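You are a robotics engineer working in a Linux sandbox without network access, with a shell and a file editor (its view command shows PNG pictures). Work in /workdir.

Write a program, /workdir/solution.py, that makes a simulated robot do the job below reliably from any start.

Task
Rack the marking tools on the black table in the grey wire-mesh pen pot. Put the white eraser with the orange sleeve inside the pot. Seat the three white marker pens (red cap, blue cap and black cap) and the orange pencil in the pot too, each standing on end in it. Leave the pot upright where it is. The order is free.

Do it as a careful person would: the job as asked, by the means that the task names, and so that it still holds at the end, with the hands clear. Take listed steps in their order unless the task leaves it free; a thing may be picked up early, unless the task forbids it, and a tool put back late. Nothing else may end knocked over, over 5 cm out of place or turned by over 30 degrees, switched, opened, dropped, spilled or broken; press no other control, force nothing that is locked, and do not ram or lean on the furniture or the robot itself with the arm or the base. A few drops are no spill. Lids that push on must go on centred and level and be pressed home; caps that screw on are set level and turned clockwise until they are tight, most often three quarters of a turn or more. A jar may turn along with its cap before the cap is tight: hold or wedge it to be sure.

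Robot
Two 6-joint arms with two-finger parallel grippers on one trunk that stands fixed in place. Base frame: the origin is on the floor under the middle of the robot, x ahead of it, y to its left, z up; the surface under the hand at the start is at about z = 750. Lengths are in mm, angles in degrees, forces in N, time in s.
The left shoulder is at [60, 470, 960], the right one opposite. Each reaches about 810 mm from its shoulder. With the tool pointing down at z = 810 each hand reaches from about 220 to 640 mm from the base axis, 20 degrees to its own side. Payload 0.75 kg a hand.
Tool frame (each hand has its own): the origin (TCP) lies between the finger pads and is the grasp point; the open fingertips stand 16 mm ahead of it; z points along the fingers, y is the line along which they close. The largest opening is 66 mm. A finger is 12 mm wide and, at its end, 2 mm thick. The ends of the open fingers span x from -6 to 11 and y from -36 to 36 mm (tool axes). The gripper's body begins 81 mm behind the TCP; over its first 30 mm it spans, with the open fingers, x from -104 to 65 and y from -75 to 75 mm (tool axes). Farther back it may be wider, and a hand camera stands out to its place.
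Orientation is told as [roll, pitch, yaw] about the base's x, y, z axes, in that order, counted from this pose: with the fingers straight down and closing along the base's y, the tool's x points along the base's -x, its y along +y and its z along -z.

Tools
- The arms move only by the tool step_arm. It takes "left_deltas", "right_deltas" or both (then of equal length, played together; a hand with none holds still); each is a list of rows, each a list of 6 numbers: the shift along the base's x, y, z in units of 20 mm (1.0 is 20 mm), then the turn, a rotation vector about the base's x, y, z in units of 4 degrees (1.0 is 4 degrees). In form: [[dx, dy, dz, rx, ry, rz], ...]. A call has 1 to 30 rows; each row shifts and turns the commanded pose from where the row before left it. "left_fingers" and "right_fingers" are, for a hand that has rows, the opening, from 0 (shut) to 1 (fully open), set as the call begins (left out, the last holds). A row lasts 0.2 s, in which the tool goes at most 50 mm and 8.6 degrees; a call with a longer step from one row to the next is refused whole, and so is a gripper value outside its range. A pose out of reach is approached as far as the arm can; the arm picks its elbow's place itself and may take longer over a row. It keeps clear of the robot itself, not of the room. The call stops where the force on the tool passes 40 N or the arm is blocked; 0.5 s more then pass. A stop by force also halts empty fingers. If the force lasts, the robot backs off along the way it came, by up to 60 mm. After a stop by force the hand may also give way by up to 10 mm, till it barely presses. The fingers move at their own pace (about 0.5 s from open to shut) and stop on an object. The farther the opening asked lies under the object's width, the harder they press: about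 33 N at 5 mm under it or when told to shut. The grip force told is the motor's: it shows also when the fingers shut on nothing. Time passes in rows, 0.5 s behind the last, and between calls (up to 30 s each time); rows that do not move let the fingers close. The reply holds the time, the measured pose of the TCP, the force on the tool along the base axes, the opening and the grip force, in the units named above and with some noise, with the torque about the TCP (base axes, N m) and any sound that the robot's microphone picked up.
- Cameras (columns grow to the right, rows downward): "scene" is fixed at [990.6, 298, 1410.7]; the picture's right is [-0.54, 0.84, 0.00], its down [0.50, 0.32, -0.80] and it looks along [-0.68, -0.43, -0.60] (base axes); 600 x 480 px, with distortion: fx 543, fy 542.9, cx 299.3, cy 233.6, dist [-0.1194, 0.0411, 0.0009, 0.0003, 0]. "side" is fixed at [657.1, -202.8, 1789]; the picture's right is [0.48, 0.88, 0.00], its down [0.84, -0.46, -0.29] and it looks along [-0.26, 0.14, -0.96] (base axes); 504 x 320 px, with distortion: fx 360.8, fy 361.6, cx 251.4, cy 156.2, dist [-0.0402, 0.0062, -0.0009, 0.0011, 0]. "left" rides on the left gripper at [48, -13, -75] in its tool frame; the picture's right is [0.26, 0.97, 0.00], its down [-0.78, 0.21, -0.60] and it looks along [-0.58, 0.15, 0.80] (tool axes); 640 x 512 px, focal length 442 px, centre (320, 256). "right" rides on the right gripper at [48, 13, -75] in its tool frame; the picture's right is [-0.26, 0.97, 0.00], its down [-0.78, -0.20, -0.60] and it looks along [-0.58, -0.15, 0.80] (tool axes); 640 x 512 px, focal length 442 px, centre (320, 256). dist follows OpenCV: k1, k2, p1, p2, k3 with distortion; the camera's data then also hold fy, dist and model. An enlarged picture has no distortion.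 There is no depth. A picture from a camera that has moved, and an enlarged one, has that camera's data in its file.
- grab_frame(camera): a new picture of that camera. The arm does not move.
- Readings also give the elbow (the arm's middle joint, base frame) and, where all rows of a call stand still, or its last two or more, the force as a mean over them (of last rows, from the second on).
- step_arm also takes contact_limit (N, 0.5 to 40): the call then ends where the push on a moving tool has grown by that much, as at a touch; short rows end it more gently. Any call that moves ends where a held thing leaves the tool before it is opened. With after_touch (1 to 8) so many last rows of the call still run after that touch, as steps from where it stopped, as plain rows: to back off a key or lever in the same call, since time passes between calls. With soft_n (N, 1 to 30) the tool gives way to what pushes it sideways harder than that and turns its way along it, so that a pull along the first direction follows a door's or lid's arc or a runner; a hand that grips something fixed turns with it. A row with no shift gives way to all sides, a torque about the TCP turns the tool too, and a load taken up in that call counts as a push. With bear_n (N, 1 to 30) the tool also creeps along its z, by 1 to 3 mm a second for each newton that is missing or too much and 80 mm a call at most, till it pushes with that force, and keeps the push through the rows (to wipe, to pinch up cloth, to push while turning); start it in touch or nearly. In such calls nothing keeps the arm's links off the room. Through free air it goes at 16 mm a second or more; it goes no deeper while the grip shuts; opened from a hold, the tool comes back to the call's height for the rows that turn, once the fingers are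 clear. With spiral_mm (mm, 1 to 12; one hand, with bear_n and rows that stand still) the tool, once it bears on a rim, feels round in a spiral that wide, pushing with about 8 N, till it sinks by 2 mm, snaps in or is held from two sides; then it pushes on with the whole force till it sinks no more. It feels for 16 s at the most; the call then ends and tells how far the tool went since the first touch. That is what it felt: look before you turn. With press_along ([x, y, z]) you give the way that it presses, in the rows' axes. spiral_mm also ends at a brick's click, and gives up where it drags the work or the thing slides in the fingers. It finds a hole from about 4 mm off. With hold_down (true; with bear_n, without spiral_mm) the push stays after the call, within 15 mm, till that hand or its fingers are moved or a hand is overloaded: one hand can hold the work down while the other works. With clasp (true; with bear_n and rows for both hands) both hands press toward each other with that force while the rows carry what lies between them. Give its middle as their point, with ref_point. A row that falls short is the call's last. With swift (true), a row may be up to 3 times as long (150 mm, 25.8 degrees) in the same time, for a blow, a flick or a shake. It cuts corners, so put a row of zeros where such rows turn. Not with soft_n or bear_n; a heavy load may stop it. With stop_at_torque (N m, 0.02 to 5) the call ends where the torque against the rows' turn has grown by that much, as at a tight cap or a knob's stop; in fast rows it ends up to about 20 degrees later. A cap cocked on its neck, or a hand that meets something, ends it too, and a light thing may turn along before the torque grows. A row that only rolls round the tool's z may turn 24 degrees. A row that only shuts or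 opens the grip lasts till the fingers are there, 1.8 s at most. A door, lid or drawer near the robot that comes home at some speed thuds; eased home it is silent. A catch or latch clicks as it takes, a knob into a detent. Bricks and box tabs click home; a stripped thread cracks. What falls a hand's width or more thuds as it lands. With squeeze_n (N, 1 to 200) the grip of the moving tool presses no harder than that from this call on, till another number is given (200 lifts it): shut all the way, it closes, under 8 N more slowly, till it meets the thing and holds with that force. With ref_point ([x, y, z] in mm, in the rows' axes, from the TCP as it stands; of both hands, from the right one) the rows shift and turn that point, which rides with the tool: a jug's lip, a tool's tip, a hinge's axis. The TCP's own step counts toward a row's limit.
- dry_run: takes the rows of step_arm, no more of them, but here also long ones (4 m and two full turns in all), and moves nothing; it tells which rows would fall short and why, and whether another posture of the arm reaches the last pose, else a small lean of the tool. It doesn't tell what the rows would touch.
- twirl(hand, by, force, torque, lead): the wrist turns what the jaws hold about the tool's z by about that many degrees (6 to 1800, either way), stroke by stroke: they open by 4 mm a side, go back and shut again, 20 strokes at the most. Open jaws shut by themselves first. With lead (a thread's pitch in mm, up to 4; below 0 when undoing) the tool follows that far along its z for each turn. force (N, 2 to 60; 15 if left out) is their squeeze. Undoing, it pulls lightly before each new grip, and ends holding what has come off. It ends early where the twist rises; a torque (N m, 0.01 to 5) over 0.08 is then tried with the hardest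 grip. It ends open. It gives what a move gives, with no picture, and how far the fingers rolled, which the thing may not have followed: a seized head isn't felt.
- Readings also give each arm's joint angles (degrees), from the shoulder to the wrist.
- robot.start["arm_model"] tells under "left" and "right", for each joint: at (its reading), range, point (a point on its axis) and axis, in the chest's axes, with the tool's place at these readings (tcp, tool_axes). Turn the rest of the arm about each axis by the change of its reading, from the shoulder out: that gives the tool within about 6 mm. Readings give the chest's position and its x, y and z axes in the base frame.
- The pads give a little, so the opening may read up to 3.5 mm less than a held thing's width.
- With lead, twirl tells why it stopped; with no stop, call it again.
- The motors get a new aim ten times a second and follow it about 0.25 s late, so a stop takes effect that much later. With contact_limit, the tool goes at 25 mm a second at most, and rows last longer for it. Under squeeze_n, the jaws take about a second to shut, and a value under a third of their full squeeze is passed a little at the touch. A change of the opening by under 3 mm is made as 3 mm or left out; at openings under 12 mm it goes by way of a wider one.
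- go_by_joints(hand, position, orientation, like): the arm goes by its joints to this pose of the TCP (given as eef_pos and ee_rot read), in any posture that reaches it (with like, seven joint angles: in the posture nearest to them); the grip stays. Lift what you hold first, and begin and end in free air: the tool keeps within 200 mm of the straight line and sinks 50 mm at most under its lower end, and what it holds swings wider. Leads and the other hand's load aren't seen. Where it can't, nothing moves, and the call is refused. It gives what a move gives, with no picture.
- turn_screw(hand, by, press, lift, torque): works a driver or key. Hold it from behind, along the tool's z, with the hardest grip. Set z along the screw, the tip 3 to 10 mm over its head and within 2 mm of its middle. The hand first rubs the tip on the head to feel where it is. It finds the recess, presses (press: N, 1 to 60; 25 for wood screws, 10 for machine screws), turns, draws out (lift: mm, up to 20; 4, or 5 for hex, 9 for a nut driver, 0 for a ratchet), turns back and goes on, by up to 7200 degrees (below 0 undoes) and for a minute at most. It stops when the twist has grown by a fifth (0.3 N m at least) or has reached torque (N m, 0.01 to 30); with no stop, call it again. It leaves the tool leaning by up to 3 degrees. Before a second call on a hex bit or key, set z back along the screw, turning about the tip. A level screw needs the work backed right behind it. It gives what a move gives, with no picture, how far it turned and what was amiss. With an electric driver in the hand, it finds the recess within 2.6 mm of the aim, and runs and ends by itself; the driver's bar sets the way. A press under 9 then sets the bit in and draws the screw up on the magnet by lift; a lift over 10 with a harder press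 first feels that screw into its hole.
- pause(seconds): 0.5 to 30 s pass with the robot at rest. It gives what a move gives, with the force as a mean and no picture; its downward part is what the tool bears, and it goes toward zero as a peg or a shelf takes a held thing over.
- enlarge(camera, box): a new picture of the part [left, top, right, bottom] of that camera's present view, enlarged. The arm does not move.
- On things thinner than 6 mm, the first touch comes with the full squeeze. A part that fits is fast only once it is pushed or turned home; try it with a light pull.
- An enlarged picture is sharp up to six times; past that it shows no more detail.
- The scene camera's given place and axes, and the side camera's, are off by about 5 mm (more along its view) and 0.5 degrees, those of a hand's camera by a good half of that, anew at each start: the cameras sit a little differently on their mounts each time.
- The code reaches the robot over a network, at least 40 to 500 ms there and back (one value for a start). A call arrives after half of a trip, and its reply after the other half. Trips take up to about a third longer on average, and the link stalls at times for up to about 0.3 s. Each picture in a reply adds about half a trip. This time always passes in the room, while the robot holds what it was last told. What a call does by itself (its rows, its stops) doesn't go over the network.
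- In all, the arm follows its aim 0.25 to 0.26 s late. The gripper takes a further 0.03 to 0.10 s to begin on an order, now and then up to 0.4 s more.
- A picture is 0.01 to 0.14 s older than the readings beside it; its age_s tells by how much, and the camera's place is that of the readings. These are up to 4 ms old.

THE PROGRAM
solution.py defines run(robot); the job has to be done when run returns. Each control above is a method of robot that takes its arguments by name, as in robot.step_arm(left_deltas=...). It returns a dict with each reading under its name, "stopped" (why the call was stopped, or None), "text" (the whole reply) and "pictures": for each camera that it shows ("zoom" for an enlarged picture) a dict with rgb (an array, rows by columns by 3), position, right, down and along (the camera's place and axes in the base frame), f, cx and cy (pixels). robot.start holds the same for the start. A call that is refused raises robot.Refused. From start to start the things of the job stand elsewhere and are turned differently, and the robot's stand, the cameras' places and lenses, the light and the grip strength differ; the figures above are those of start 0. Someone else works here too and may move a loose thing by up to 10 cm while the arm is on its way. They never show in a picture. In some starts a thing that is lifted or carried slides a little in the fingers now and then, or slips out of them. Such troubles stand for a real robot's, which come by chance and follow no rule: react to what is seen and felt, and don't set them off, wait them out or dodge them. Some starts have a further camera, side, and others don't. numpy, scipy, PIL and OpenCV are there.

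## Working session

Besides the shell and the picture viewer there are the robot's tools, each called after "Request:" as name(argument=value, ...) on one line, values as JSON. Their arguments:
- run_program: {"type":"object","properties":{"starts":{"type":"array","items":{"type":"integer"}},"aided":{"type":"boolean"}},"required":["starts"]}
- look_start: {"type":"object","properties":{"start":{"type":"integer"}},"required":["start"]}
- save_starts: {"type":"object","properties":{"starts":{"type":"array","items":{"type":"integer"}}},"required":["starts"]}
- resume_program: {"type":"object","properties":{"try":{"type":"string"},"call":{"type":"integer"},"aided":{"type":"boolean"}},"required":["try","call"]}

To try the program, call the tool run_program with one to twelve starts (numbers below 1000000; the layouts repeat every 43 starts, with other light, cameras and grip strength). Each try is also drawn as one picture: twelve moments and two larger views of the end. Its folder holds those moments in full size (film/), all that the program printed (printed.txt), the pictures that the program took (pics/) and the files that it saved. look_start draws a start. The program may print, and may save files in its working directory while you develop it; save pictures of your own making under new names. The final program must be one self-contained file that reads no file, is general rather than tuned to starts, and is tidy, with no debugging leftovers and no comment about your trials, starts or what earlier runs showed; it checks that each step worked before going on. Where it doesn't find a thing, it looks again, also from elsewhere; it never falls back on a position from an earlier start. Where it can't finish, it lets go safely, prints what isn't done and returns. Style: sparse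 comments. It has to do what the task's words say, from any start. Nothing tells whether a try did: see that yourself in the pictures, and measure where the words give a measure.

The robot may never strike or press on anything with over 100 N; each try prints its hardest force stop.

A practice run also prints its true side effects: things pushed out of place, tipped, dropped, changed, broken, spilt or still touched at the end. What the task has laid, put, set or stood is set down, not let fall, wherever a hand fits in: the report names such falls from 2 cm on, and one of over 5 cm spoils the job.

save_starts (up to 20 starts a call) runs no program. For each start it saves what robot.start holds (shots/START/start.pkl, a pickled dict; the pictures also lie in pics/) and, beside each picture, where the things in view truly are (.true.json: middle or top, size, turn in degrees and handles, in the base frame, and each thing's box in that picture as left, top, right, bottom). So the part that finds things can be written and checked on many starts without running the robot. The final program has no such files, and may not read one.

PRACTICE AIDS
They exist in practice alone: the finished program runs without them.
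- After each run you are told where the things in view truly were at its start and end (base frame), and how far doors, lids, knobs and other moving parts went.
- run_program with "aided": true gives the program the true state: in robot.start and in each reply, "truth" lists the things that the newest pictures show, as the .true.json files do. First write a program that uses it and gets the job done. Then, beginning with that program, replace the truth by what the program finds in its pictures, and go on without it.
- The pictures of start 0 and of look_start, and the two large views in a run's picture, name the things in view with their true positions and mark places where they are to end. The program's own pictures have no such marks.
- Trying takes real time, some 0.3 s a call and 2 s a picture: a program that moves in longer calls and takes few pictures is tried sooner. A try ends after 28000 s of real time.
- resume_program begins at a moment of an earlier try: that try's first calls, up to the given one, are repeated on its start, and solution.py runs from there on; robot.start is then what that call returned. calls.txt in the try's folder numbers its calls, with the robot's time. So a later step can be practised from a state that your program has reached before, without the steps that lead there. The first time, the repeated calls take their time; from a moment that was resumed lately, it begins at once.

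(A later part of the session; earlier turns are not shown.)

View /tmp/a.jpg

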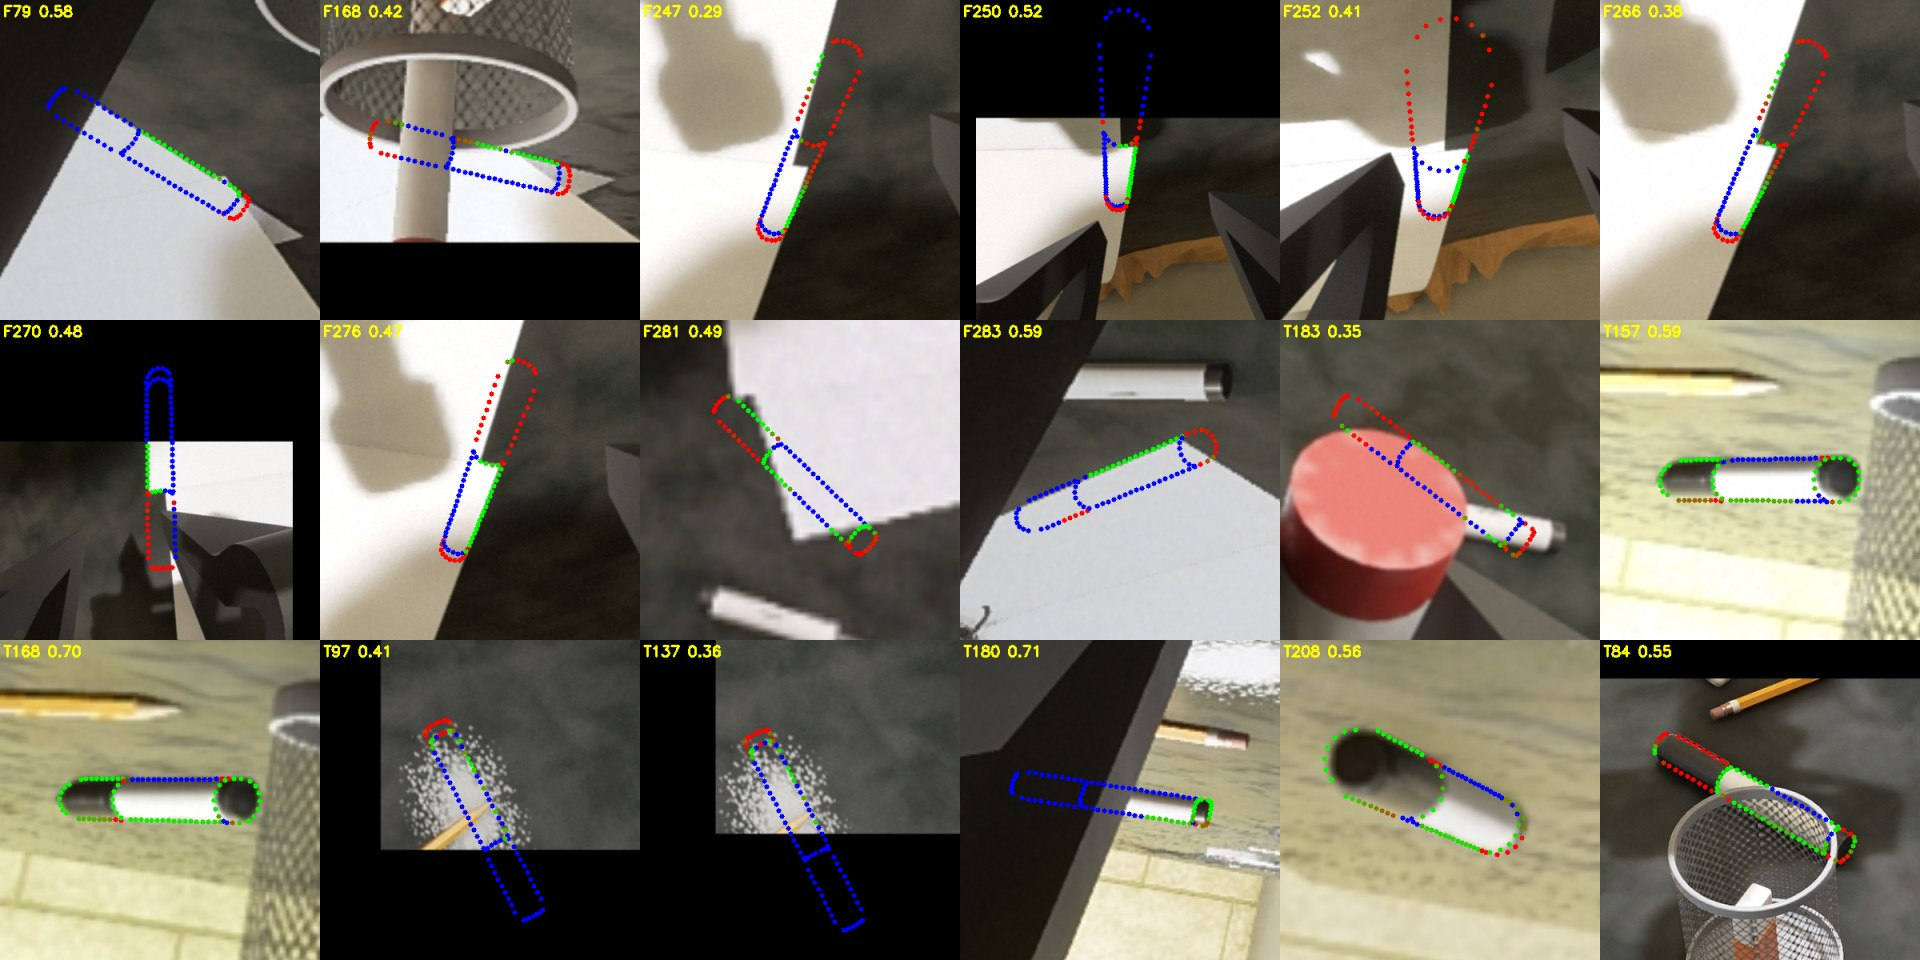

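```bash
cd /workdir/dev && ls && cat h_eyes.py
```

```text
a_geom.py
b_view.py
brief.sh
build.sh
c_model.py
cal.pkl
d_search.py
dv.py
e_kin.py
f_belief.py
g_arm.py
h_eyes.py
i_plan.py
j_job.py
kin.py
load.py
meas.py
meas2.py
mont.py
old
p1.py
p2.py
p3.py
p4.py
p5.py
probe_lib.py
sub.py
t1.py
t10.py
t11.py
t12.py
t13.py
t14.py
t15.py
t16.py
t17.py
t18.py
t19.py
t2.py
t20.py
t21.py
t22.py
t23.py
t24.py
t25.py
t26.py
t27.py
t28.py
t29.py
t3.py
t30.py
t31.py
t32.py
t33.py
t34.py
t35.py
t36.py
t37.py
t38.py
t39.py
t4.py
t40.py
t41.py
t42.py
t43.py
t44.py
t45.py
t46.py
t47.py
t48.py
t49.py
t5.py
t50.py
t51.py
t52.py
t53.py
t54.py
t55.py
t56.py
t57.py
t58.py
t59.py
t6.py
t60.py
t61.py
t62.py
t63.py
t64.py
t65.py
t66.py
t67.py
t68.py
t69.py
t7.py
t70.py
t71.py
t72.py
t73.py
t74.py
t75.py
t76.py
t77.py
t78.py
t8.py
t9.py
v_a1.py
v_a2.py
v_old.py
x1.py
x2.py
x3.py
x4.py
x5.py
z_debug.py


# ---------------------------------------------------------------- looking

ENOUGH = {"pot": 0.2, "eraser": 0.5, "pencil": 0.42, "red marker": 0.42, "blue marker": 0.42, "black marker": 0.33}
FAVOUR, SEEN_IN_POT = 0.12, 0.25
LOOK_ALIKES = ("eraser", "black marker")
HELD = spread(3, 0.5, 3, 1, 4, 1)
LOOSE = spread(3, 3, 2, 4, 4, 4)
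FLOOR = TABLE + POT.floor
PINCH = vec(2, 0, 10)


def tinted(view, pose):
    """Whether there is colour on what looks like the black marker, or just past its butt."""
    for x in ((28, 60), (-50, -10), (-101, -69)):
        part = strip(view, pose, *x, vec(-3, 0, 3))
        if part is not None:
            r, g, b = part.mean((0, 1))
            if max(r - max(g, b), b - r) > 0.3 * (part.mean() + 25):
                return True
    return False


def runs_on_white(view, name, pose):
    """Whether the white of a marker's barrel goes on over its cap or past its butt."""
    surface = pose.moved(8 * unit(np.cross(pose.R[:, 0], np.cross(view.pose.p - pose.p, pose.R[:, 0]))))
    parts = [strip(view, surface, *x, vec(-4, 0, 4), name) for x in ((-50, 10), (30, 58), (-66.5, -62.5), (-90, -74))]
    barrel, cap, butt, beyond = (math.nan if part is None else np.median(part.min(2)) for part in parts)
    return cap > (0.75 if name == "black marker" else 0.87) * barrel or butt > 0.75 * barrel and beyond > 0.75 * barrel


def inside(name, pose, pot, margin=0.0):
    balls = placed(SHAPES[name].balls, pose)
    low = balls[balls[:, 2] < TABLE + POT.height]
    return len(low) > 0 and (norm(low[:, :2] - pot[:2], axis=1) + low[:, 3]).max() < POT.inner + margin


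def pen_guesses(name, pose, pot):
    """Ways in which a pen may have come to stand in the pot."""
    room, (foot, top) = POT.inner - SHAPES[name].radius, ends(name, pose)
    flips = (1,) if on_end(pose) and inside(name, pose, pot, 6) else (1, -1)
    fine, coarse = (spots[norm(spots, axis=1) < room + 1] for spots in (grid(35, 3.5), grid(32, 8)))
    rim = [room * bearing(a)[:2] for a in np.radians(np.arange(0, 360, 10))]
    lines = [(a, a) for a in fine] + [((foot - pot)[:2], b) for b in fine] + [(a, b) for a in coarse for b in rim]
    for a, b in lines:
        way = unit(vec(*(b - a), POT.height - POT.floor))
        middle = vec(*(pot[:2] + a), FLOOR + 1) + way * SHAPES[name].length / 2
        for flip in flips:
            yield Pose(middle, rot_of(turn_between(top - foot, way)) @ pose.R @ np.diag([flip, flip, 1]))


def upright_guesses(name, about, pot):
    """Ways in which a fallen pen may have come to stand on the table, by itself or against the pot."""
    shape = SHAPES[name]
    for foot in grid(92, 4) + about[:2]:
        gap = norm(pot[:2] - foot) - POT.radius - shape.radius
        leaning = vec(*(gap * unit(pot[:2] - foot)), POT.height)
        ways = [unit(way) for way in (UP, leaning) if gap > 0 and norm(way) < shape.length]
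        for way, flip in itertools.product(ways, (1, -1)):
            yield Pose(vec(*foot, TABLE) + way * shape.length / 2, rot_of(turn_between(vec(flip, 0, 0), way)))


def eraser_guesses(pot):
    """Ways in which the eraser may stand, lean or lie in the pot."""
    chance = np.random.default_rng(0)
    for _ in range(4500):
        pitch = chance.choice([0, math.pi / 2, -math.pi / 2, chance.uniform(-1.4, 1.4), chance.uniform(-1.4, 1.4)])
        R = rot_z(chance.uniform(0, 2 * math.pi)) @ rot_y(pitch) @ rot_of((chance.choice([0, 0, math.pi / 2]), 0, 0))
        spot = (POT.inner - 8 - 14 * math.cos(pitch)) * chance.uniform(-1, 1, 2)
        pose = Pose((*(pot[:2] + spot), FLOOR + np.abs(R[2]) @ Eraser.half), R)
        if inside("eraser", pose, pot, -1):
            yield pose


class Eyes:
    def __init__(self, robot, belief, arms):
        self.robot, self.belief, self.arms = robot, belief, arms
        pictures = robot.start["pictures"]
        self.fixed = {camera: View(pictures[camera], camera) for camera in ("scene", "side") if camera in pictures}
        self.racked, self.facing, self.backgrounds, self.discovered = [], {}, {}, {}
        self.ruled_out, self.sightings = ({name: [] for name in SHAPES} for _ in range(2))
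        self.bare = self.clear = None

    def view(self, camera, about=None, reach=0):
        """A new picture, if asked enlarged about a point; None where that point is out of the picture."""
        if about is None:
            picture = self.robot.grab_frame(camera=camera)["pictures"][camera]
        else:
            wide = self.fixed[camera]
            wide.pose = self.belief.camera(wide)
            uv, half = wide.pixels(about), max(reach * wide.scale(about), 20)
            if np.any(uv < 0) or np.any(uv > wide.size):
                return None
            box = np.r_[np.maximum(uv - half, 0), np.minimum(uv + half, wide.size - 1)]
            picture = self.robot.enlarge(camera=camera, box=[int(v) for v in box])["pictures"]["zoom"]
        view = View(picture, camera)
        if camera in HANDS:
            self.belief.arm_at(camera, view.told @ self.belief.mount[camera].inv())
        self.furnish(view)
        if camera in HANDS:
            hide_fingers(view, self.belief.tool(camera), self.arms.opening[camera])
        return view

    def views(self, about, reach, *hands):
        views = [self.view(hand) for hand in hands] + [self.view(camera, about, reach) for camera in self.fixed]
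        return [view for view in views if view]

    def furnish(self, *views):
        belief = self.belief
        for view in views:
            view.pose, view.blockers = belief.camera(view), belief.balls()
            for hand in HANDS:
                if hand != view.camera:
                    view.blockers[hand] = arm_balls(hand, belief.q[hand], belief.tool(hand), self.arms.opening[hand])

    def parking(self, hand):
        """The resting posture in which an arm hides the least of the table from the fixed cameras."""
        spots = np.array([(x, y, TABLE) for x in range(240, 721, 30) for y in range(-440, 441, 40)])
        options = []
        for waist in np.radians([8, 35, 55]) * SIDE[hand]:
            tool = Pose(SHOULDER[hand] + 220 * bearing(waist) + 30 * UP, pointing(waist, 0))
            q = solve(hand, tool)
            balls = arm_balls(hand, q, tool, FULL_OPENING) + (0, 0, 0, 20)
            hidden = sum(behind(view.told.p, spots, balls).mean() for view in self.fixed.values())
            options.append((hidden + abs(waist) / 50, q))
        return min(options, key=lambda entry: entry[0])[1]

    def plausible(self, view, name, match, pose):
        if match < ENOUGH[name] or name == "black marker" and tinted(view, pose):
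            return False
        if name in CAPS and runs_on_white(view, name, pose):
            return False
        if name == "pot":
            return True
        own = placed(SHAPES[name].balls, pose)
        if any(np.mean(depths(own, balls) > 5) > 0.5 for balls in self.belief.balls([name]).values()):
            return False
        return "pot" not in self.belief.base or norm((pose.p - self.belief.pose("pot").p)[:2]) > 40

    def locate(self, view, name, reach=0):
        """The pose in which the view shows a thing, or None; reach widens the search on the table."""
        expected, cov = self.belief.pose(name), self.belief.doubt(view, name)
        sigma = math.sqrt(np.linalg.eigvalsh(cov[:3, :3])[-1])
        sight = Trace(view, name, expected).in_sight()
        if sight < (0.3 if sigma < 8 else 0.15) and not reach:
            return None
        fixed_in_place, options = self.belief.holder[name] or name in self.racked, []
        leeway = 2 * cov + spread(1, 1, 0.5, 0.3, 0.3, 0.5)
        if fixed_in_place or sigma < 8:
            pose = refine([view], name, expected, leeway, 2 * sigma + 2)
            options.append((Trace(view, name, pose).match(), pose))
        if fixed_in_place:
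            return options[0][1] if options[0][0] > 0.33 else None
        if on_end(expected):
            if not options or options[0][0] < 0.35:
                guesses = [expected.moved((*shift, 0)) for shift in sorted(grid(min(3 * sigma + 6, 45), 3), key=norm)]
                options = [pursue([view], name, guesses, spread(3, 3, 2, 1, 1, 4))]
            if options[0][0] > (0.35 if sigma < 8 else 0.45):
                return options[0][1]
        if options and options[0][0] > ENOUGH[name] + 0.25:
            return options[0][1]
        doubt = min(math.sqrt(cov[2, 2]), 8)
        if options:
            options = [(match + FAVOUR, pose) for match, pose in options]
            match, pose = slide(view, name, expected, doubt)
            options.append((match + FAVOUR / 2, pose))
            if name == "eraser" and not on_end(expected):
                options.append(settle(view, name, twin(name, expected), doubt))
        if sight > 0.7 or sigma >= 8 or reach or name == "pot":
            options += search(view, [name], expected.p, min(3 * sigma + 12, 90) + reach, doubt, 2)[name]

        def merit(option):
            shown = Trace(view, name, option[1]).in_sight()
            return option[0] + 0.3 * shown + 0.7 * min(shown, sight)

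        options = [option for option in options if self.plausible(view, name, *option)]
        return max(options, key=merit)[1] if options else None

    def turn_about(self, view, name, pose):
        """Weighs up which way round the pencil or the black marker lies, and returns its pose in the view."""
        known = self.belief.pose(name)
        if pose.R[:, 0] @ known.R[:, 0] < 0:
            pose = twin(name, pose)
        evidence = right_way_round(view, name, pose) * min(view.scale(pose.p), 1.5)
        self.facing[name] = self.facing.get(name, 0) + float(np.clip(evidence, -3, 3))
        if self.facing[name] < 0:
            self.facing[name] *= -1
            self.belief.put(name, twin(name, known), on_table(name, 30, 15))
            pose = twin(name, pose)
        return settle(view, name, pose, 2)[1]

    def has_moved(self, view, name, pose):
        cov = self.belief.doubt(view, name)
        floor = 1.5 + 0.3 * math.sqrt(np.diag(cov)[:3].max())
        k = [0, 1] if name == "pot" else [0, 1, 5]
        miss = pose.minus(self.belief.pose(name))
        strain = miss[k] @ np.linalg.solve((cov + spread(floor, floor, 0, 0, 0, 2))[np.ix_(k, k)], miss[k])
        return strain > 16 or name == "eraser" and norm(miss[3:5]) > 0.7

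    def lay(self, name, pose, reach=40):
        if name == "pot" and name in self.belief.base:
            shift = (pose.p - self.belief.pose(name).p) * (1, 1, 0)
            for other in self.racked:
                self.belief.put(other, self.belief.pose(other).moved(shift), LOOSE)
        self.belief.put(name, resting(name, pose), on_table(name, reach, reach / 2))

    def observe(self, view, names=None, hunt=None):
        """Learns from a view and returns the things that it confirms; the small eraser is sought last."""
        belief, found = self.belief, {}
        names = names or [name for name in belief.base if name not in self.racked]
        if "eraser" in names and len(names) > 1 and not belief.holder["eraser"]:
            others = [name for name in names if name != "eraser"]
            return self.observe(view, others, hunt) | self.observe(view, ["eraser"], hunt)
        self.furnish(view)
        for name in names:
            pose = self.locate(view, name, 120 if name == hunt else 0)
            if pose is None:
                continue
            if not belief.holder[name] and name not in self.racked:
                if name in ("pencil", "black marker") and not on_end(pose):
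                    pose = self.turn_about(view, name, pose)
                if self.has_moved(view, name, pose):
                    self.lay(name, pose)
            found[name] = pose
        if not found or belief.learn(view, found):
            return set(found)
        for left_out in found if len(found) > 1 else ():
            rest = {name: pose for name, pose in found.items() if name != left_out}
            if belief.learn(view, rest, 25):
                return set(rest)
        return set()

    def shapes(self, names):
        return [placed(SHAPES[name].balls, self.belief.pose(name)) for name in names]

    def remember(self, view):
        self.backgrounds[view.camera] = view.without(self.shapes(self.belief.base))

    def mistaken(self, view, name, match, pose):
        """Whether a find has been ruled out, or was there already while the real thing lay elsewhere."""
        if any(norm(pose.p - place) < 25 for place in self.ruled_out[name]):
            return True
        background = self.backgrounds.get(view.camera)
        if not background or not self.sightings[name]:
            return False
        background.pose = self.belief.camera(background)
        return Trace(background, name, pose).match() > 0.6 * match

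    def candidates(self, view, names, *area):
        """For each name, the places where the view shows such a thing, apart from the things already known."""
        view = view.without(self.shapes(name for name in self.belief.base if name != "pot" or self.racked))
        return {name: [(match, pose) for match, pose in options
                       if self.plausible(view, name, match, pose) and not self.mistaken(view, name, match, pose)]
                for name, options in search(view, names, *area).items()}

    def discover(self, views, names, *area):
        """Searches views for things whose places aren't known; last for those that others are easily taken for."""
        found = {}
        for late in (None, *LOOK_ALIKES):
            group = [name for name in names if (name if name in LOOK_ALIKES else None) == late]
            finds = [(*options[0], view, name) for view in views
                     for name, options in self.candidates(view, group, *area).items() if options]
            for _, pose, view, name in sorted(finds, key=lambda find: -find[0]):
                if name not in found:
                    found[name], self.facing[name], self.discovered[name] = (view, pose), 0.3, pose.p
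                    self.lay(name, pose)
        for view in views:
            own = {name: pose for name, (source, pose) in found.items() if source is view}
            if own:
                self.belief.learn(view, own)

    def discover_upright(self, views, name, about):
        self.furnish(*views)

        def allowed(option):
            return all(norm(option.p - place) > 25 for place in self.ruled_out[name])

        guesses = list(upright_guesses(name, about, self.belief.pose("pot").p))
        score, pose = pursue(views, name, guesses, spread(3, 3, 1, 3, 3, 0), allowed)
        if score > 0.45:
            self.belief.put(name, pose, spread(3, 3, 1, 2, 2, 0))

    def strays(self, view):
        """The things counted as racked that this view shows on the table."""
        return [name for name, options in self.candidates(view, self.racked).items()
                if options and options[0][0] > ENOUGH[name] + 0.1]

    def lose(self, name, for_good=False):
        """Forgets a thing's place, and shuns it if told to or if the thing was never seen there from near."""
        if for_good:
            self.sightings[name].clear()
        last = self.belief.pose(name).p
        for place in (last, self.discovered.pop(name, last)):
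            if all(norm(place - other) > 25 for other in self.sightings[name]):
                self.ruled_out[name].append(place)
        self.belief.drop(name)

    def map_table(self, view):
        bare, littered = clutter_of(view, self.shapes(self.belief.base))
        self.bare, self.clear = Margin(bare), Margin(~littered)

    def confirm(self, hand, name):
        """False if a camera has the thing's place in sight, yet none finds it there."""
        in_sight = False
        for camera in [hand, *self.fixed]:
            view = self.view(camera, None if camera == hand else self.belief.pose(name).p, 120)
            if view and name in self.observe(view):
                return True
            in_sight |= bool(view) and Trace(view, name, self.belief.pose(name)).in_sight() > 0.4
        return not in_sight

    def check_grip(self, views, name):
        """Finds how a held thing sits in the fingers, however it may have slid; returns all that the views confirm."""
        belief = self.belief
        hand = belief.holder[name]
        tool, grip = belief.tool(hand), belief.own_pose(name)
        self.furnish(*views)

        def allowed(option):
            end_on = norm(option.inv()(views[0].pose.p)[1:]) < SHAPES[name].radius + 3 and name != "eraser"
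            return not end_on and abs(option.inv()(tool(PINCH))[0]) < SHAPES[name].length / 2 + 4

        def guesses(turns, slides):
            options = [tool @ Pose(PINCH, rot_y(rad(turn))) @ Pose(-PINCH) @ grip @ Pose((slide, 0, 0))
                       for turn in turns for slide in slides]
            return [tool @ grip, *filter(allowed, options)]

        def merit(option):
            leap = norm(option.p - before.p) / 25 + norm(turn_between(option.R[:, 0], before.R[:, 0])) / rad(12)
            return support(views, name, option) - min(leap, 0.8 + 0.25 * leap)

        axes = np.kron(np.eye(2), tool.R)
        cov = axes @ (HELD + spread(0, 1, 0, 0, 0, 0)) @ axes.T
        before = refine(views, name, tool @ grip, cov)
        near, far = guesses(range(-14, 15, 2), range(-6, 7, 3)), guesses(range(-44, 45, 2), range(-24, 25, 6))
        pose = max([before] + [pursue(views, name, options, cov, allowed)[1] for options in (near, far)], key=merit)
        belief.put(name, squared(tool.inv() @ pose) if agreement(views, name, pose) > 0.3 else grip, HELD, hand)
        return set().union(*(self.observe(view) for view in views))

    def foot_doubt(self, name):
        """How far off the free end of a held thing may be, in the direction in which it can swing."""
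        grip, k = self.belief.own_pose(name), self.belief.slot[name]
        foot, back = foot_of(name, grip)
        swing = np.cross(back, (0, 1, 0))
        lever = np.r_[swing, np.cross(foot - grip.p, swing)]
        return math.sqrt(lever @ self.belief.P[np.ix_(k, k)] @ lever)

    def see_pot(self, views):
        """Whether the views show the pot, where it was or else nearby."""
        in_place = [self.observe(view, ["pot"]) for view in views]
        return any(in_place) or any(self.observe(view, ["pot"], "pot") for view in views)

    def check_racked(self, views, name, afresh=False):
        """Finds how a thing stands in the pot and returns how well it is seen there; it seldom moves once seen."""
        belief = self.belief
        pose, pot = belief.pose(name), belief.pose("pot").p
        others = np.vstack([*self.shapes(other for other in self.racked if other != name), NO_BALL])

        def allowed(option):
            return inside(name, option, pot, 4) and depths(placed(SHAPES[name].balls, option), others).max() < 6

        self.furnish(*views)
        score, found = pursue(views, name, [pose], LOOSE, allowed)
        if afresh or score < 0.4:
            guesses = eraser_guesses(pot) if name == "eraser" else pen_guesses(name, pose, pot)
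            elsewhere = pursue(views, name, [pose, *filter(allowed, guesses)], LOOSE, allowed)
            if afresh or support(views, name, elsewhere[1]) > support(views, name, found) + 2.3:
                score, found = elsewhere
        if score > SEEN_IN_POT:
            belief.put(name, found, spread(1.5, 1.5, 1.5, 2, 2, 2))
        return score
```

```bash
cd /workdir/dev && cat t75.py t76.py t77.py t78.py; cat load.py; cat sub.py; cat build.sh
```

```text
exec(open('load.py').read())
run,name=sys.argv[1:3]; ims=[]
for c in map(int,sys.argv[3:]):
    E,v=replay(run,c); E.furnish(v)
    if name not in E.belief.base: continue
    p=E.locate(v,name)
    im=cv2.resize(draw(v,[(name,p)] if p else [],1.3),(640,512)); t=Trace(v,name,p) if p else None
    cv2.putText(im,f'{c} {v.camera} '+(f'm{t.match():.2f} sight {t.in_sight():.2f}' if p else 'none'),(4,20),0,0.7,(0,255,255),2); ims.append(im)
mont(ims,w=640,h=512)
exec(open('load.py').read())
part=int(sys.argv[1]); out=[]
def feats(v,n,pose):
    surface = pose.moved(8 * unit(np.cross(pose.R[:, 0], np.cross(v.pose.p - pose.p, pose.R[:, 0]))))
    parts = [strip(v, surface, *x, vec(-4, 0, 4), n) for x in ((-50, 10), (30, 58), (-66.5, -62.5), (-90, -74))]
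    f=[math.nan if p is None else np.median(p.min(2)) for p in parts]
    px=norm(np.subtract(*v.pixels(surface([(-60,0,0),(-67.5,0,0)]))))
    t=Trace(v,n,pose); _,seen=t.votes(); k=(t.layer==WHITE)&(t.weight>0)&(v.shows(t.uv)>0.5)
    return dict(f=f,px=px,ww=np.mean(seen[k]==0) if k.any() else 0,m=t.match(),sight=t.in_sight(),rej=runs_on_white(v,n,pose))
runs=sorted(os.path.basename(r) for r in glob.glob('../runs/03[0134]_*'))
for run in runs[part::2]:
    for c,cam in calls_of(run)[::2]:
        E,v=replay(run,c); B=E.belief; n='black marker'
        if n not in B.base or B.holder[n] or n in E.racked: continue
        if Trace(v,n,B.pose(n)).in_sight()<.3: continue
        sig=math.sqrt(np.linalg.eigvalsh(B.doubt(v,n)[:3,:3])[-1])
        if sig>8: continue
        p=refine([v],n,B.pose(n),2*B.doubt(v,n)+spread(1,1,.5,.3,.3,.5),2*sig+2)
        out.append(dict(run=run,c=c,cam=cam,p=p.p,**feats(v,n,p)))
    _logs.clear()
if part==0:
    for c in (79,168,247,250,252,266,270,276,281,283):
        E,v=replay('034_start127929',c); p=E.locate(v,'black marker')
        if p: print(c,{k:np.round(np.array(x,float),2).tolist() for k,x in feats(v,'black marker',p).items()})
pickle.dump(out,open(f'/tmp/bf{part}.pkl','wb'))
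import pickle,numpy as np
R=sum((pickle.load(open(f'/tmp/bf{i}.pkl','rb')) for i in (0,1)),[])
R=[r for r in R if r['m']>.3 and not(r['run'].endswith('127929') and r['p'][0]>560)]
print(len(R),'rej',sum(r['rej'] for r in R))
for lo,hi in((0,2),(2,3),(3,4),(4,6),(6,99)):
    v=np.array([r['f'][2]/r['f'][0] for r in R if lo<=r['px']<hi]); v=v[~np.isnan(v)]
    print(lo,hi,len(v),np.percentile(v,[50,90,97,99,100]).round(2) if len(v) else '')
print('ww',np.percentile([r['ww'] for r in R],[50,90,97,99,100]).round(2))
for r in R:
    if r['px']>3 and r['f'][2]>.7*r['f'][0] or r['ww']>.3: print(r['run'],r['c'],r['cam'],r['p'].round(),np.round(r['f']),'px %.1f ww %.2f m %.2f s %.2f'%(r['px'],r['ww'],r['m'],r['sight']))
exec(open('load.py').read())
n='black marker'; ims=[]
def f(v,p,l):
    t=Trace(v,n,p); votes,seen=t.votes(); k=t.layer==DARK; x=t.points[:,0]
    g=lambda m:(round(float((votes*seen)[m].sum()/max(seen[m].sum(),1e-6)),2),round(float(seen[m].sum()),1))
    print(l,'m %.2f'%t.match(),'dark',g(k),'cap',g(k&(x>0)),'butt',g(k&(x<0)),'rings',g(~k&((x<-58)|(x>17))),'sides',g(~k&(x>-58)&(x<17)))
    ims.append(votes_pic(v,n,p,400,l))
for c in (79,168,247,250,252,266,270,276,281,283):
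    E,v=replay('034_start127929',c); p=E.locate(v,n); f(v,p,f'F{c}')
for run,c in (('030_start739471',183),('031_start658529',157),('033_start105592',168),('033_start843119',97),('033_start843119',137),('033_start286275',180),('034_start762313',208),('034_start817148',84)):
    E,v=replay(run,c); B=E.belief; p=refine([v],n,B.pose(n),2*B.doubt(v,n)+spread(1,1,.5,.3,.3,.5),8); f(v,p,f'T{c}')
mont(ims,cols=6,w=320,h=320)
import glob as _g
for _f in sorted(_g.glob('/workdir/dev/[a-k]_*.py'))+['/workdir/dev/dv.py']: exec(compile(open(_f).read(),_f,'exec'))
cv2.setNumThreads(1)
import os; os.chdir('/workdir/dev')
def sub(path, old, new):
    s=open(path).read()
    assert s.count(old)==1, (path, s.count(old), old)
    open(path,'w').write(s.replace(old,new))
def between(path, start, end, new):
    s=open(path).read(); i=s.index(start); j=s.index(end,i) if end else len(s)
    open(path,'w').write(s[:i]+new+s[j:])
#!/bin/bash
cd /workdir/dev; cat [a-k]_*.py > ../solution.py
if [ "$1" != final ]; then cat z_debug.py "$@" >> ../solution.py; fi
python3 -m py_compile ../solution.py && wc -l ../solution.py
```

```bash
cd /workdir/dev && cat c_model.py
```

```text
# ---------------------------------------------------------------- shapes
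# An outline is a table of rows: point, tangent, outward direction, layer, weight, ridge width.

def outline_rows(points, tangent, outward, layer, weight=1.0, ridge=0.0):
    rows = np.empty((len(points), 12))
    rows[:, :3], rows[:, 3:6], rows[:, 6:9] = points, tangent, outward
    rows[:, 9:] = layer, weight, ridge
    return rows


class Rod:
    """Round about its x axis. Sides are (from, to, radii, layer), rings (place, radius, way, layer, is an end)."""

    def __init__(self, length, radius, sides, rings):
        self.length, self.radius, self.sides, self.rings = length, radius, sides, rings
        self.rest, self.half = radius, vec(length / 2, radius, radius)
        x = np.linspace(-1, 1, int(length / max(radius, 5)) + 1) * (length / 2 - 0.7 * radius)
        self.balls = np.c_[x, 0 * x, 0 * x, 0 * x + radius]

    def outline(self, eye):
        x = vec(1, 0, 0)
        away = max(math.hypot(eye[1], eye[2]), self.radius + 1)
        front = unit(vec(0, eye[1], eye[2]))
        side = np.cross(x, front)
        out = []
        for s0, s1, r0, r1, layer in self.sides:
            t = np.linspace(0, 1, max(2, int((s1 - s0) / 4)))[:, None]
            s, r = s0 + (s1 - s0) * t, r0 + (r1 - r0) * t
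            for sign in (-1, 1):
                n = sign * side * np.sqrt(1 - (r / away) ** 2) + front * r / away
                tangent = x + n * (r1 - r0) / (s1 - s0)
                out.append(outline_rows(s * x + r * n, tangent, n, layer, 0.4 if layer == DARK else 1))
        for s, r, way, layer, end in self.rings:
            faces_eye = end and (eye[0] - s) * way > 0
            limit = 0.75 * math.acos(r / away * (-1 if faces_eye else 1))
            a = np.linspace(-limit, limit, 7 if r > 5 else 3)[:, None]
            n = (-front if faces_eye else front) * np.cos(a) + side * np.sin(a)
            out.append(outline_rows(s * x + r * n, np.cross(x, n), way * x, layer, 0.4 if layer == DARK else 1))
        return np.vstack(out)


def marker(colour):
    sides = [(-57, 16, 8.55, 8.55, WHITE), (24, 61, 8.9, 8.9, colour), (-66, -61, 8.55, 8.55, colour)]
    rings = [(-59.5, 8.55, -1, WHITE, False), (18.5, 8.55, 1, WHITE, False),
             (-67.5, 8.4, -1, colour, True), (67.3, 7.2, 1, colour, True)]
    if colour != DARK:
        rings.append((21.2, 8.9, -1, colour, False))
    return Rod(135, 9, sides, rings)


def pencil():
    sides = [(-45, 44, 3.75, 3.75, ORANGE), (49, 57, 2.9, 1.5, GREY), (-62.5, -59.5, 3.2, 3.2, GREY)]
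    rings = [(-47.5, 3.7, -1, ORANGE, False), (-64, 2.4, -1, GREY, True), (60, 0.9, 1, GREY, False)]
    return Rod(128, 3.6, sides, rings)


class Eraser:
    length, radius, rest, half = 62, 11, 6, vec(31, 11, 6)
    balls = np.array([(x, y, 0, 6.5) for x in np.linspace(-26, 26, 9) for y in (-5.5, 0, 5.5)])

    # Boxes: from, to, half width, half height, layer, and the ends that belong to them.
    parts = ((-30.3, 7.3, 11.2, 6.1, ORANGE, ()),
             (7.3, 30.8, 10.6, 5.6, WHITE, (1,)),
             (-30.8, -30.3, 10.6, 5.6, WHITE, (-1,)))

    def __init__(self):
        self.edges = []
        for x0, x1, hy, hz, layer, capped in self.parts:
            mid, half, axes = vec((x0 + x1) / 2, 0, 0), vec((x1 - x0) / 2, hy, hz), np.eye(3)
            for k, a, b in itertools.product(np.flatnonzero(half > 2), (-1, 1), (-1, 1)):
                faces = axes[(k + 1) % 3] * a, axes[(k + 2) % 3] * b
                t = np.linspace(-1, 1, int(half[k] / 1.7))[:, None] * (half[k] - 2)
                points = mid + sum(faces) * half + t * axes[k]
                shown = [n[0] in capped if n[0] else half[0] > 2 for n in faces]
                rows = [outline_rows(points, axes[k], n, layer) for n in faces[::-1]]
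                self.edges.append((points[0], faces, shown, rows))

    def outline(self, eye):
        out = []
        for point, faces, shown, rows in self.edges:
            seen = [show and (eye - point) @ n > 0 for n, show in zip(faces, shown)]
            if seen[0] != seen[1]:
                out.append(rows[int(seen[1])])
        return np.vstack(out or rows)


class Pot:
    radius, inner, bore, height, floor, rest = 41, 37.5, 35.5, 98, 4, 0
    balls = np.array([(*(39.3 * bearing(rad(a))[:2]), z, 2) for a in range(0, 360, 20) for z in (0, 97)])

    def outline(self, eye):
        a = np.linspace(0, 2 * math.pi, 60, endpoint=False)
        n = np.c_[np.cos(a), np.sin(a), 0 * a]
        tangent = np.cross(UP, n)
        return np.vstack([outline_rows(39.3 * n + 97.6 * UP, tangent, n, GREY, 1, 3.0),
                          outline_rows(40.7 * n + 10.8 * UP, tangent, n, GREY, 0.7)])


CAPS = {"red marker": RED, "blue marker": BLUE, "black marker": DARK}
SHAPES = {"pot": Pot(), "eraser": Eraser(), "pencil": pencil(), **{name: marker(cap) for name, cap in CAPS.items()}}
TOOLS = [name for name in SHAPES if name != "pot"]
POT = SHAPES["pot"]
NO_BALL = vec(0, 0, 0, 1)


def placed(balls, pose):
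    return np.c_[pose(balls[:, :3]), balls[:, 3]]


def depths(balls, others):
    """How deep each of these balls lies in any of the others."""
    return (balls[:, 3:] + others[:, 3] - cdist(balls[:, :3], others[:, :3])).max(1)


def lying(name, x, y, yaw):
    return Pose((x, y, TABLE + SHAPES[name].rest), rot_z(yaw))


def resting(name, pose):
    """The nearest pose in which a thing rests on the table."""
    if name != "eraser" and on_end(pose):
        return pose.moved(UP * (TABLE - ends(name, pose)[0][2]))
    if name != "eraser":
        return lying(name, *pose.p[:2], heading(pose.R[:, 0]))
    k = np.argmax(np.abs(pose.R[2]))
    R = rot_of(turn_between(pose.R[:, k] * np.sign(pose.R[2, k]), UP)) @ pose.R
    return Pose((*pose.p[:2], TABLE + Eraser.half[k]), R)


def on_end(pose):
    return abs(pose.R[2, 0]) > 0.7


def ends(name, pose):
    """The lower and the upper end of a thing."""
    half = pose.R[:, 0] * math.copysign(SHAPES[name].length / 2, pose.R[2, 0])
    return pose.p - half, pose.p + half


class Trace:
    """An outline as it falls in a picture."""

    def __init__(self, view, name, pose):
        rows = SHAPES[name].outline(pose.inv()(view.pose.p))
        self.view, self.points = view, rows[:, :3]
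        self.layer, self.full = rows[:, 9].astype(int), rows[:, 10].sum()
        world = pose(np.stack([rows[:, :3], rows[:, :3] + 0.2 * rows[:, 3:6], rows[:, :3] + 0.2 * rows[:, 6:9]]))
        uv, ahead, out = view.pixels(world)
        normal = unit((ahead - uv)[:, ::-1] * (1, -1))
        self.uv, self.normal = uv, normal * np.sign(((out - uv) * normal).sum(1) + 1e-12)[:, None]
        scale = view.scale(world[0])
        self.ridge = rows[:, 11] * scale
        self.weight = rows[:, 10] * (scale < view.f[0] / 21) * ~view.blocked(world[0], name)
        self.raised = pose.p[2] > TABLE + 35
        if self.raised:
            self.weight *= np.minimum(15 * norm(ahead - uv, axis=1), 1)

    def contrast(self, uv, reach, blur):
        """How much the places uv (points x tries x 2) look like this outline, even shaded before a bright ground."""
        stack = self.view.layers(blur)
        out = np.zeros(uv.shape[:2], np.float32)
        for layer in np.unique(self.layer):
            k = self.layer == layer
            ridge = self.ridge[k].max() > 0
            step = (self.normal[k] * (np.maximum(0.5 * self.ridge[k] + 0.8 * reach, 1.5)[:, None]
                                      if ridge else reach))[:, None]
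            inner, outer = sample(stack[layer], uv[k] - step), sample(stack[layer], uv[k] + step)
            level = sample(stack[GREY], uv[k])
            if ridge:
                out[k] = (level - 0.35 * (inner + outer) - 0.3 * np.maximum(inner, outer)) / (0.2 * level + 10)
            else:
                out[k] = (inner - outer) / (0.25 * level + (8 if layer == DARK else 14))
            if layer in (WHITE, GREY) and (self.raised or ridge and self.view.camera not in HANDS):
                ground = np.minimum(*(sample(stack[WHITE], uv[k] + far * step) for far in (1, 2.5)))
                own = sample(stack[WHITE], uv[k] if ridge else uv[k] - step)
                shaded = (ground > BRIGHT) & (own > 0.22 * ground)
                out[k] = np.where(shaded, np.maximum(out[k], (ground - own) / (0.25 * level + 14)), out[k])
        return out

    def votes(self, reach=1.5, blur=0.8):
        """For each point, how far the picture confirms it and how much it counts."""
        inner, outer = (sample(self.view.layers(blur)[WHITE], self.uv + way * reach * self.normal) for way in (-1, 1))
        white_on_white = (self.layer == WHITE) & (outer > BRIGHT) & (inner > 0.45 * outer) & (inner < 1.3 * outer)
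        votes = np.tanh(self.contrast(self.uv[:, None], reach, blur))[:, 0]
        return votes, self.view.shows(self.uv) * self.weight * ~white_on_white

    def in_sight(self):
        return (self.view.shows(self.uv) * self.weight).sum() / self.full

    def match(self, reach=1.5, blur=0.8):
        """How well the visible outline is confirmed, its weakest colour counting extra."""
        votes, seen = self.votes(reach, blur)
        parts = [self.layer == layer for layer in np.unique(self.layer) if layer not in (DARK, GREY)]
        parts = [votes[k] @ seen[k] / seen[k].sum() for k in parts if seen[k].sum() > 5]
        whole = votes @ seen / max(seen.sum(), 0.3 * self.full)
        told = seen.sum() / max(self.in_sight() * self.full, 1)
        return (0.6 * whole + 0.4 * min(parts + [whole])) * (0.65 + 0.35 * told)

    def edges(self, span):
        """Nearest fitting edges within span pixels: model points, picture places, normals, weights."""
        t = np.arange(-span, span + 0.1, 0.5)
        uv = self.uv[:, None] + t[None, :, None] * self.normal[:, None]
        raw = self.contrast(uv, 1.5, 0.8)
        seen = self.view.shows(uv)
        best = np.argmax(np.minimum(raw, 1 + 0.1 * raw) * seen * np.exp(-0.5 * (t / span) ** 2), 1)
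        rows = np.arange(len(raw))
        for _ in range(3):
            best = np.clip(best, 1, len(t) - 2)
            best = best + np.argmax(np.stack([raw[rows, best + i] for i in (-1, 0, 1)]), 0) - 1
        ok = (best > 0) & (best < len(t) - 1)
        best = np.clip(best, 1, len(t) - 2)
        a, b, c = (raw[rows, best + i] for i in (-1, 0, 1))
        offset = t[best] + 0.5 * np.clip(0.5 * (a - c) / np.minimum(a - 2 * b + c, -1e-6), -1, 1)
        weight = self.weight * np.clip(b, 0, 1) * ok * seen[rows, best] * (b > 0.15)
        k = weight > 0
        return self.points[k], (self.uv + offset[:, None] * self.normal)[k], self.normal[k], weight[k]


def fit(sights, place, cov, spans, seen_at=None):
    """Fits outlines to edges. A sight is (view, name); place(d) gives their poses for a change d of covariance cov.

    Returns the change, its new covariance and how far it strains the old one."""
    n = len(cov)
    root = np.linalg.cholesky(cov + 1e-13 * np.eye(n))
    z, H = np.zeros(n), np.eye(n)
    for span in spans:
        poses = place(root @ z)
        found = [Trace(view, name, pose).edges(span) for (view, name), pose in zip(sights, seen_at or poses)]
        twists = np.array([[b.minus(a) for a, b in zip(poses, place(root @ (z + 0.01 * e)))] for e in np.eye(n)]) / 0.01
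        for soft in (99, 99, 20, 5, 2) if seen_at else (span / 2, span / 4, span / 8):
            H, g = np.eye(n), z.copy()
            for k, pose in enumerate(place(root @ z)):
                (points, uv, normal, weight), view = found[k], sights[k][0]
                if len(points) < 4:
                    continue
                X = pose(points)
                miss = ((view.pixels(X + np.r_[np.zeros((1, 3)), 0.05 * np.eye(3)][:, None]) - uv) * normal).sum(2)
                slope = (miss[1:] - miss[0]).T / 0.05
                J = np.c_[slope, np.cross(X - pose.p, slope)] @ twists[:, k].T
                noise = np.hypot(0.6, 0.2 * view.scale(X))
                w = weight / (6 * noise ** 2) / (1 + (miss[0] / np.maximum(soft, noise)) ** 2)
                H += J.T @ (J * w[:, None])
                g += J.T @ (w * miss[0])
            z = z - np.linalg.solve(H, g)
        seen_at = None
    return root @ z, root @ np.linalg.inv(H) @ root.T, z @ z


def refine(views, name, pose, cov, slack=4.0):
    """The pose near this one that fits the views best; slack is how far off it may be, in mm."""
    span = float(np.clip(slack * max(view.scale(pose.p) for view in views), 3, 14))
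    d = fit([(view, name) for view in views], lambda d: [pose.moved(d[:3], d[3:])] * len(views),
            cov, (span, span / 2 + 1, 2.5))[0]
    return pose.moved(d[:3], d[3:])


# Cross sections of a finger: tool z, least and greatest x, inner and outer face from the gap's side.
FINGER = np.array([(16, -3, 8, 0, 2), (-30, -20, 18.5, 4.6, 24), (-38, -23, 20.5, 5.4, 26),
                   (-42, -25, 27, 5.8, 27), (-50, -26, 31, 6.6, 27.5), (-56, -22, 29, 7.2, 27.5)])


def finger_corners(section, side, opening):
    z, x0, x1, y0, y1 = section
    return [(x, side * (opening / 2 + y), z) for x in (x0, x1) for y in (y0, y1)]


def hide_fingers(view, tool, opening):
    for side in (-1, 1):
        for a, b in zip(FINGER, FINGER[1:]):
            view.hide(tool(finger_corners(a, side, opening) + finger_corners(b, side, opening)), 5)
```

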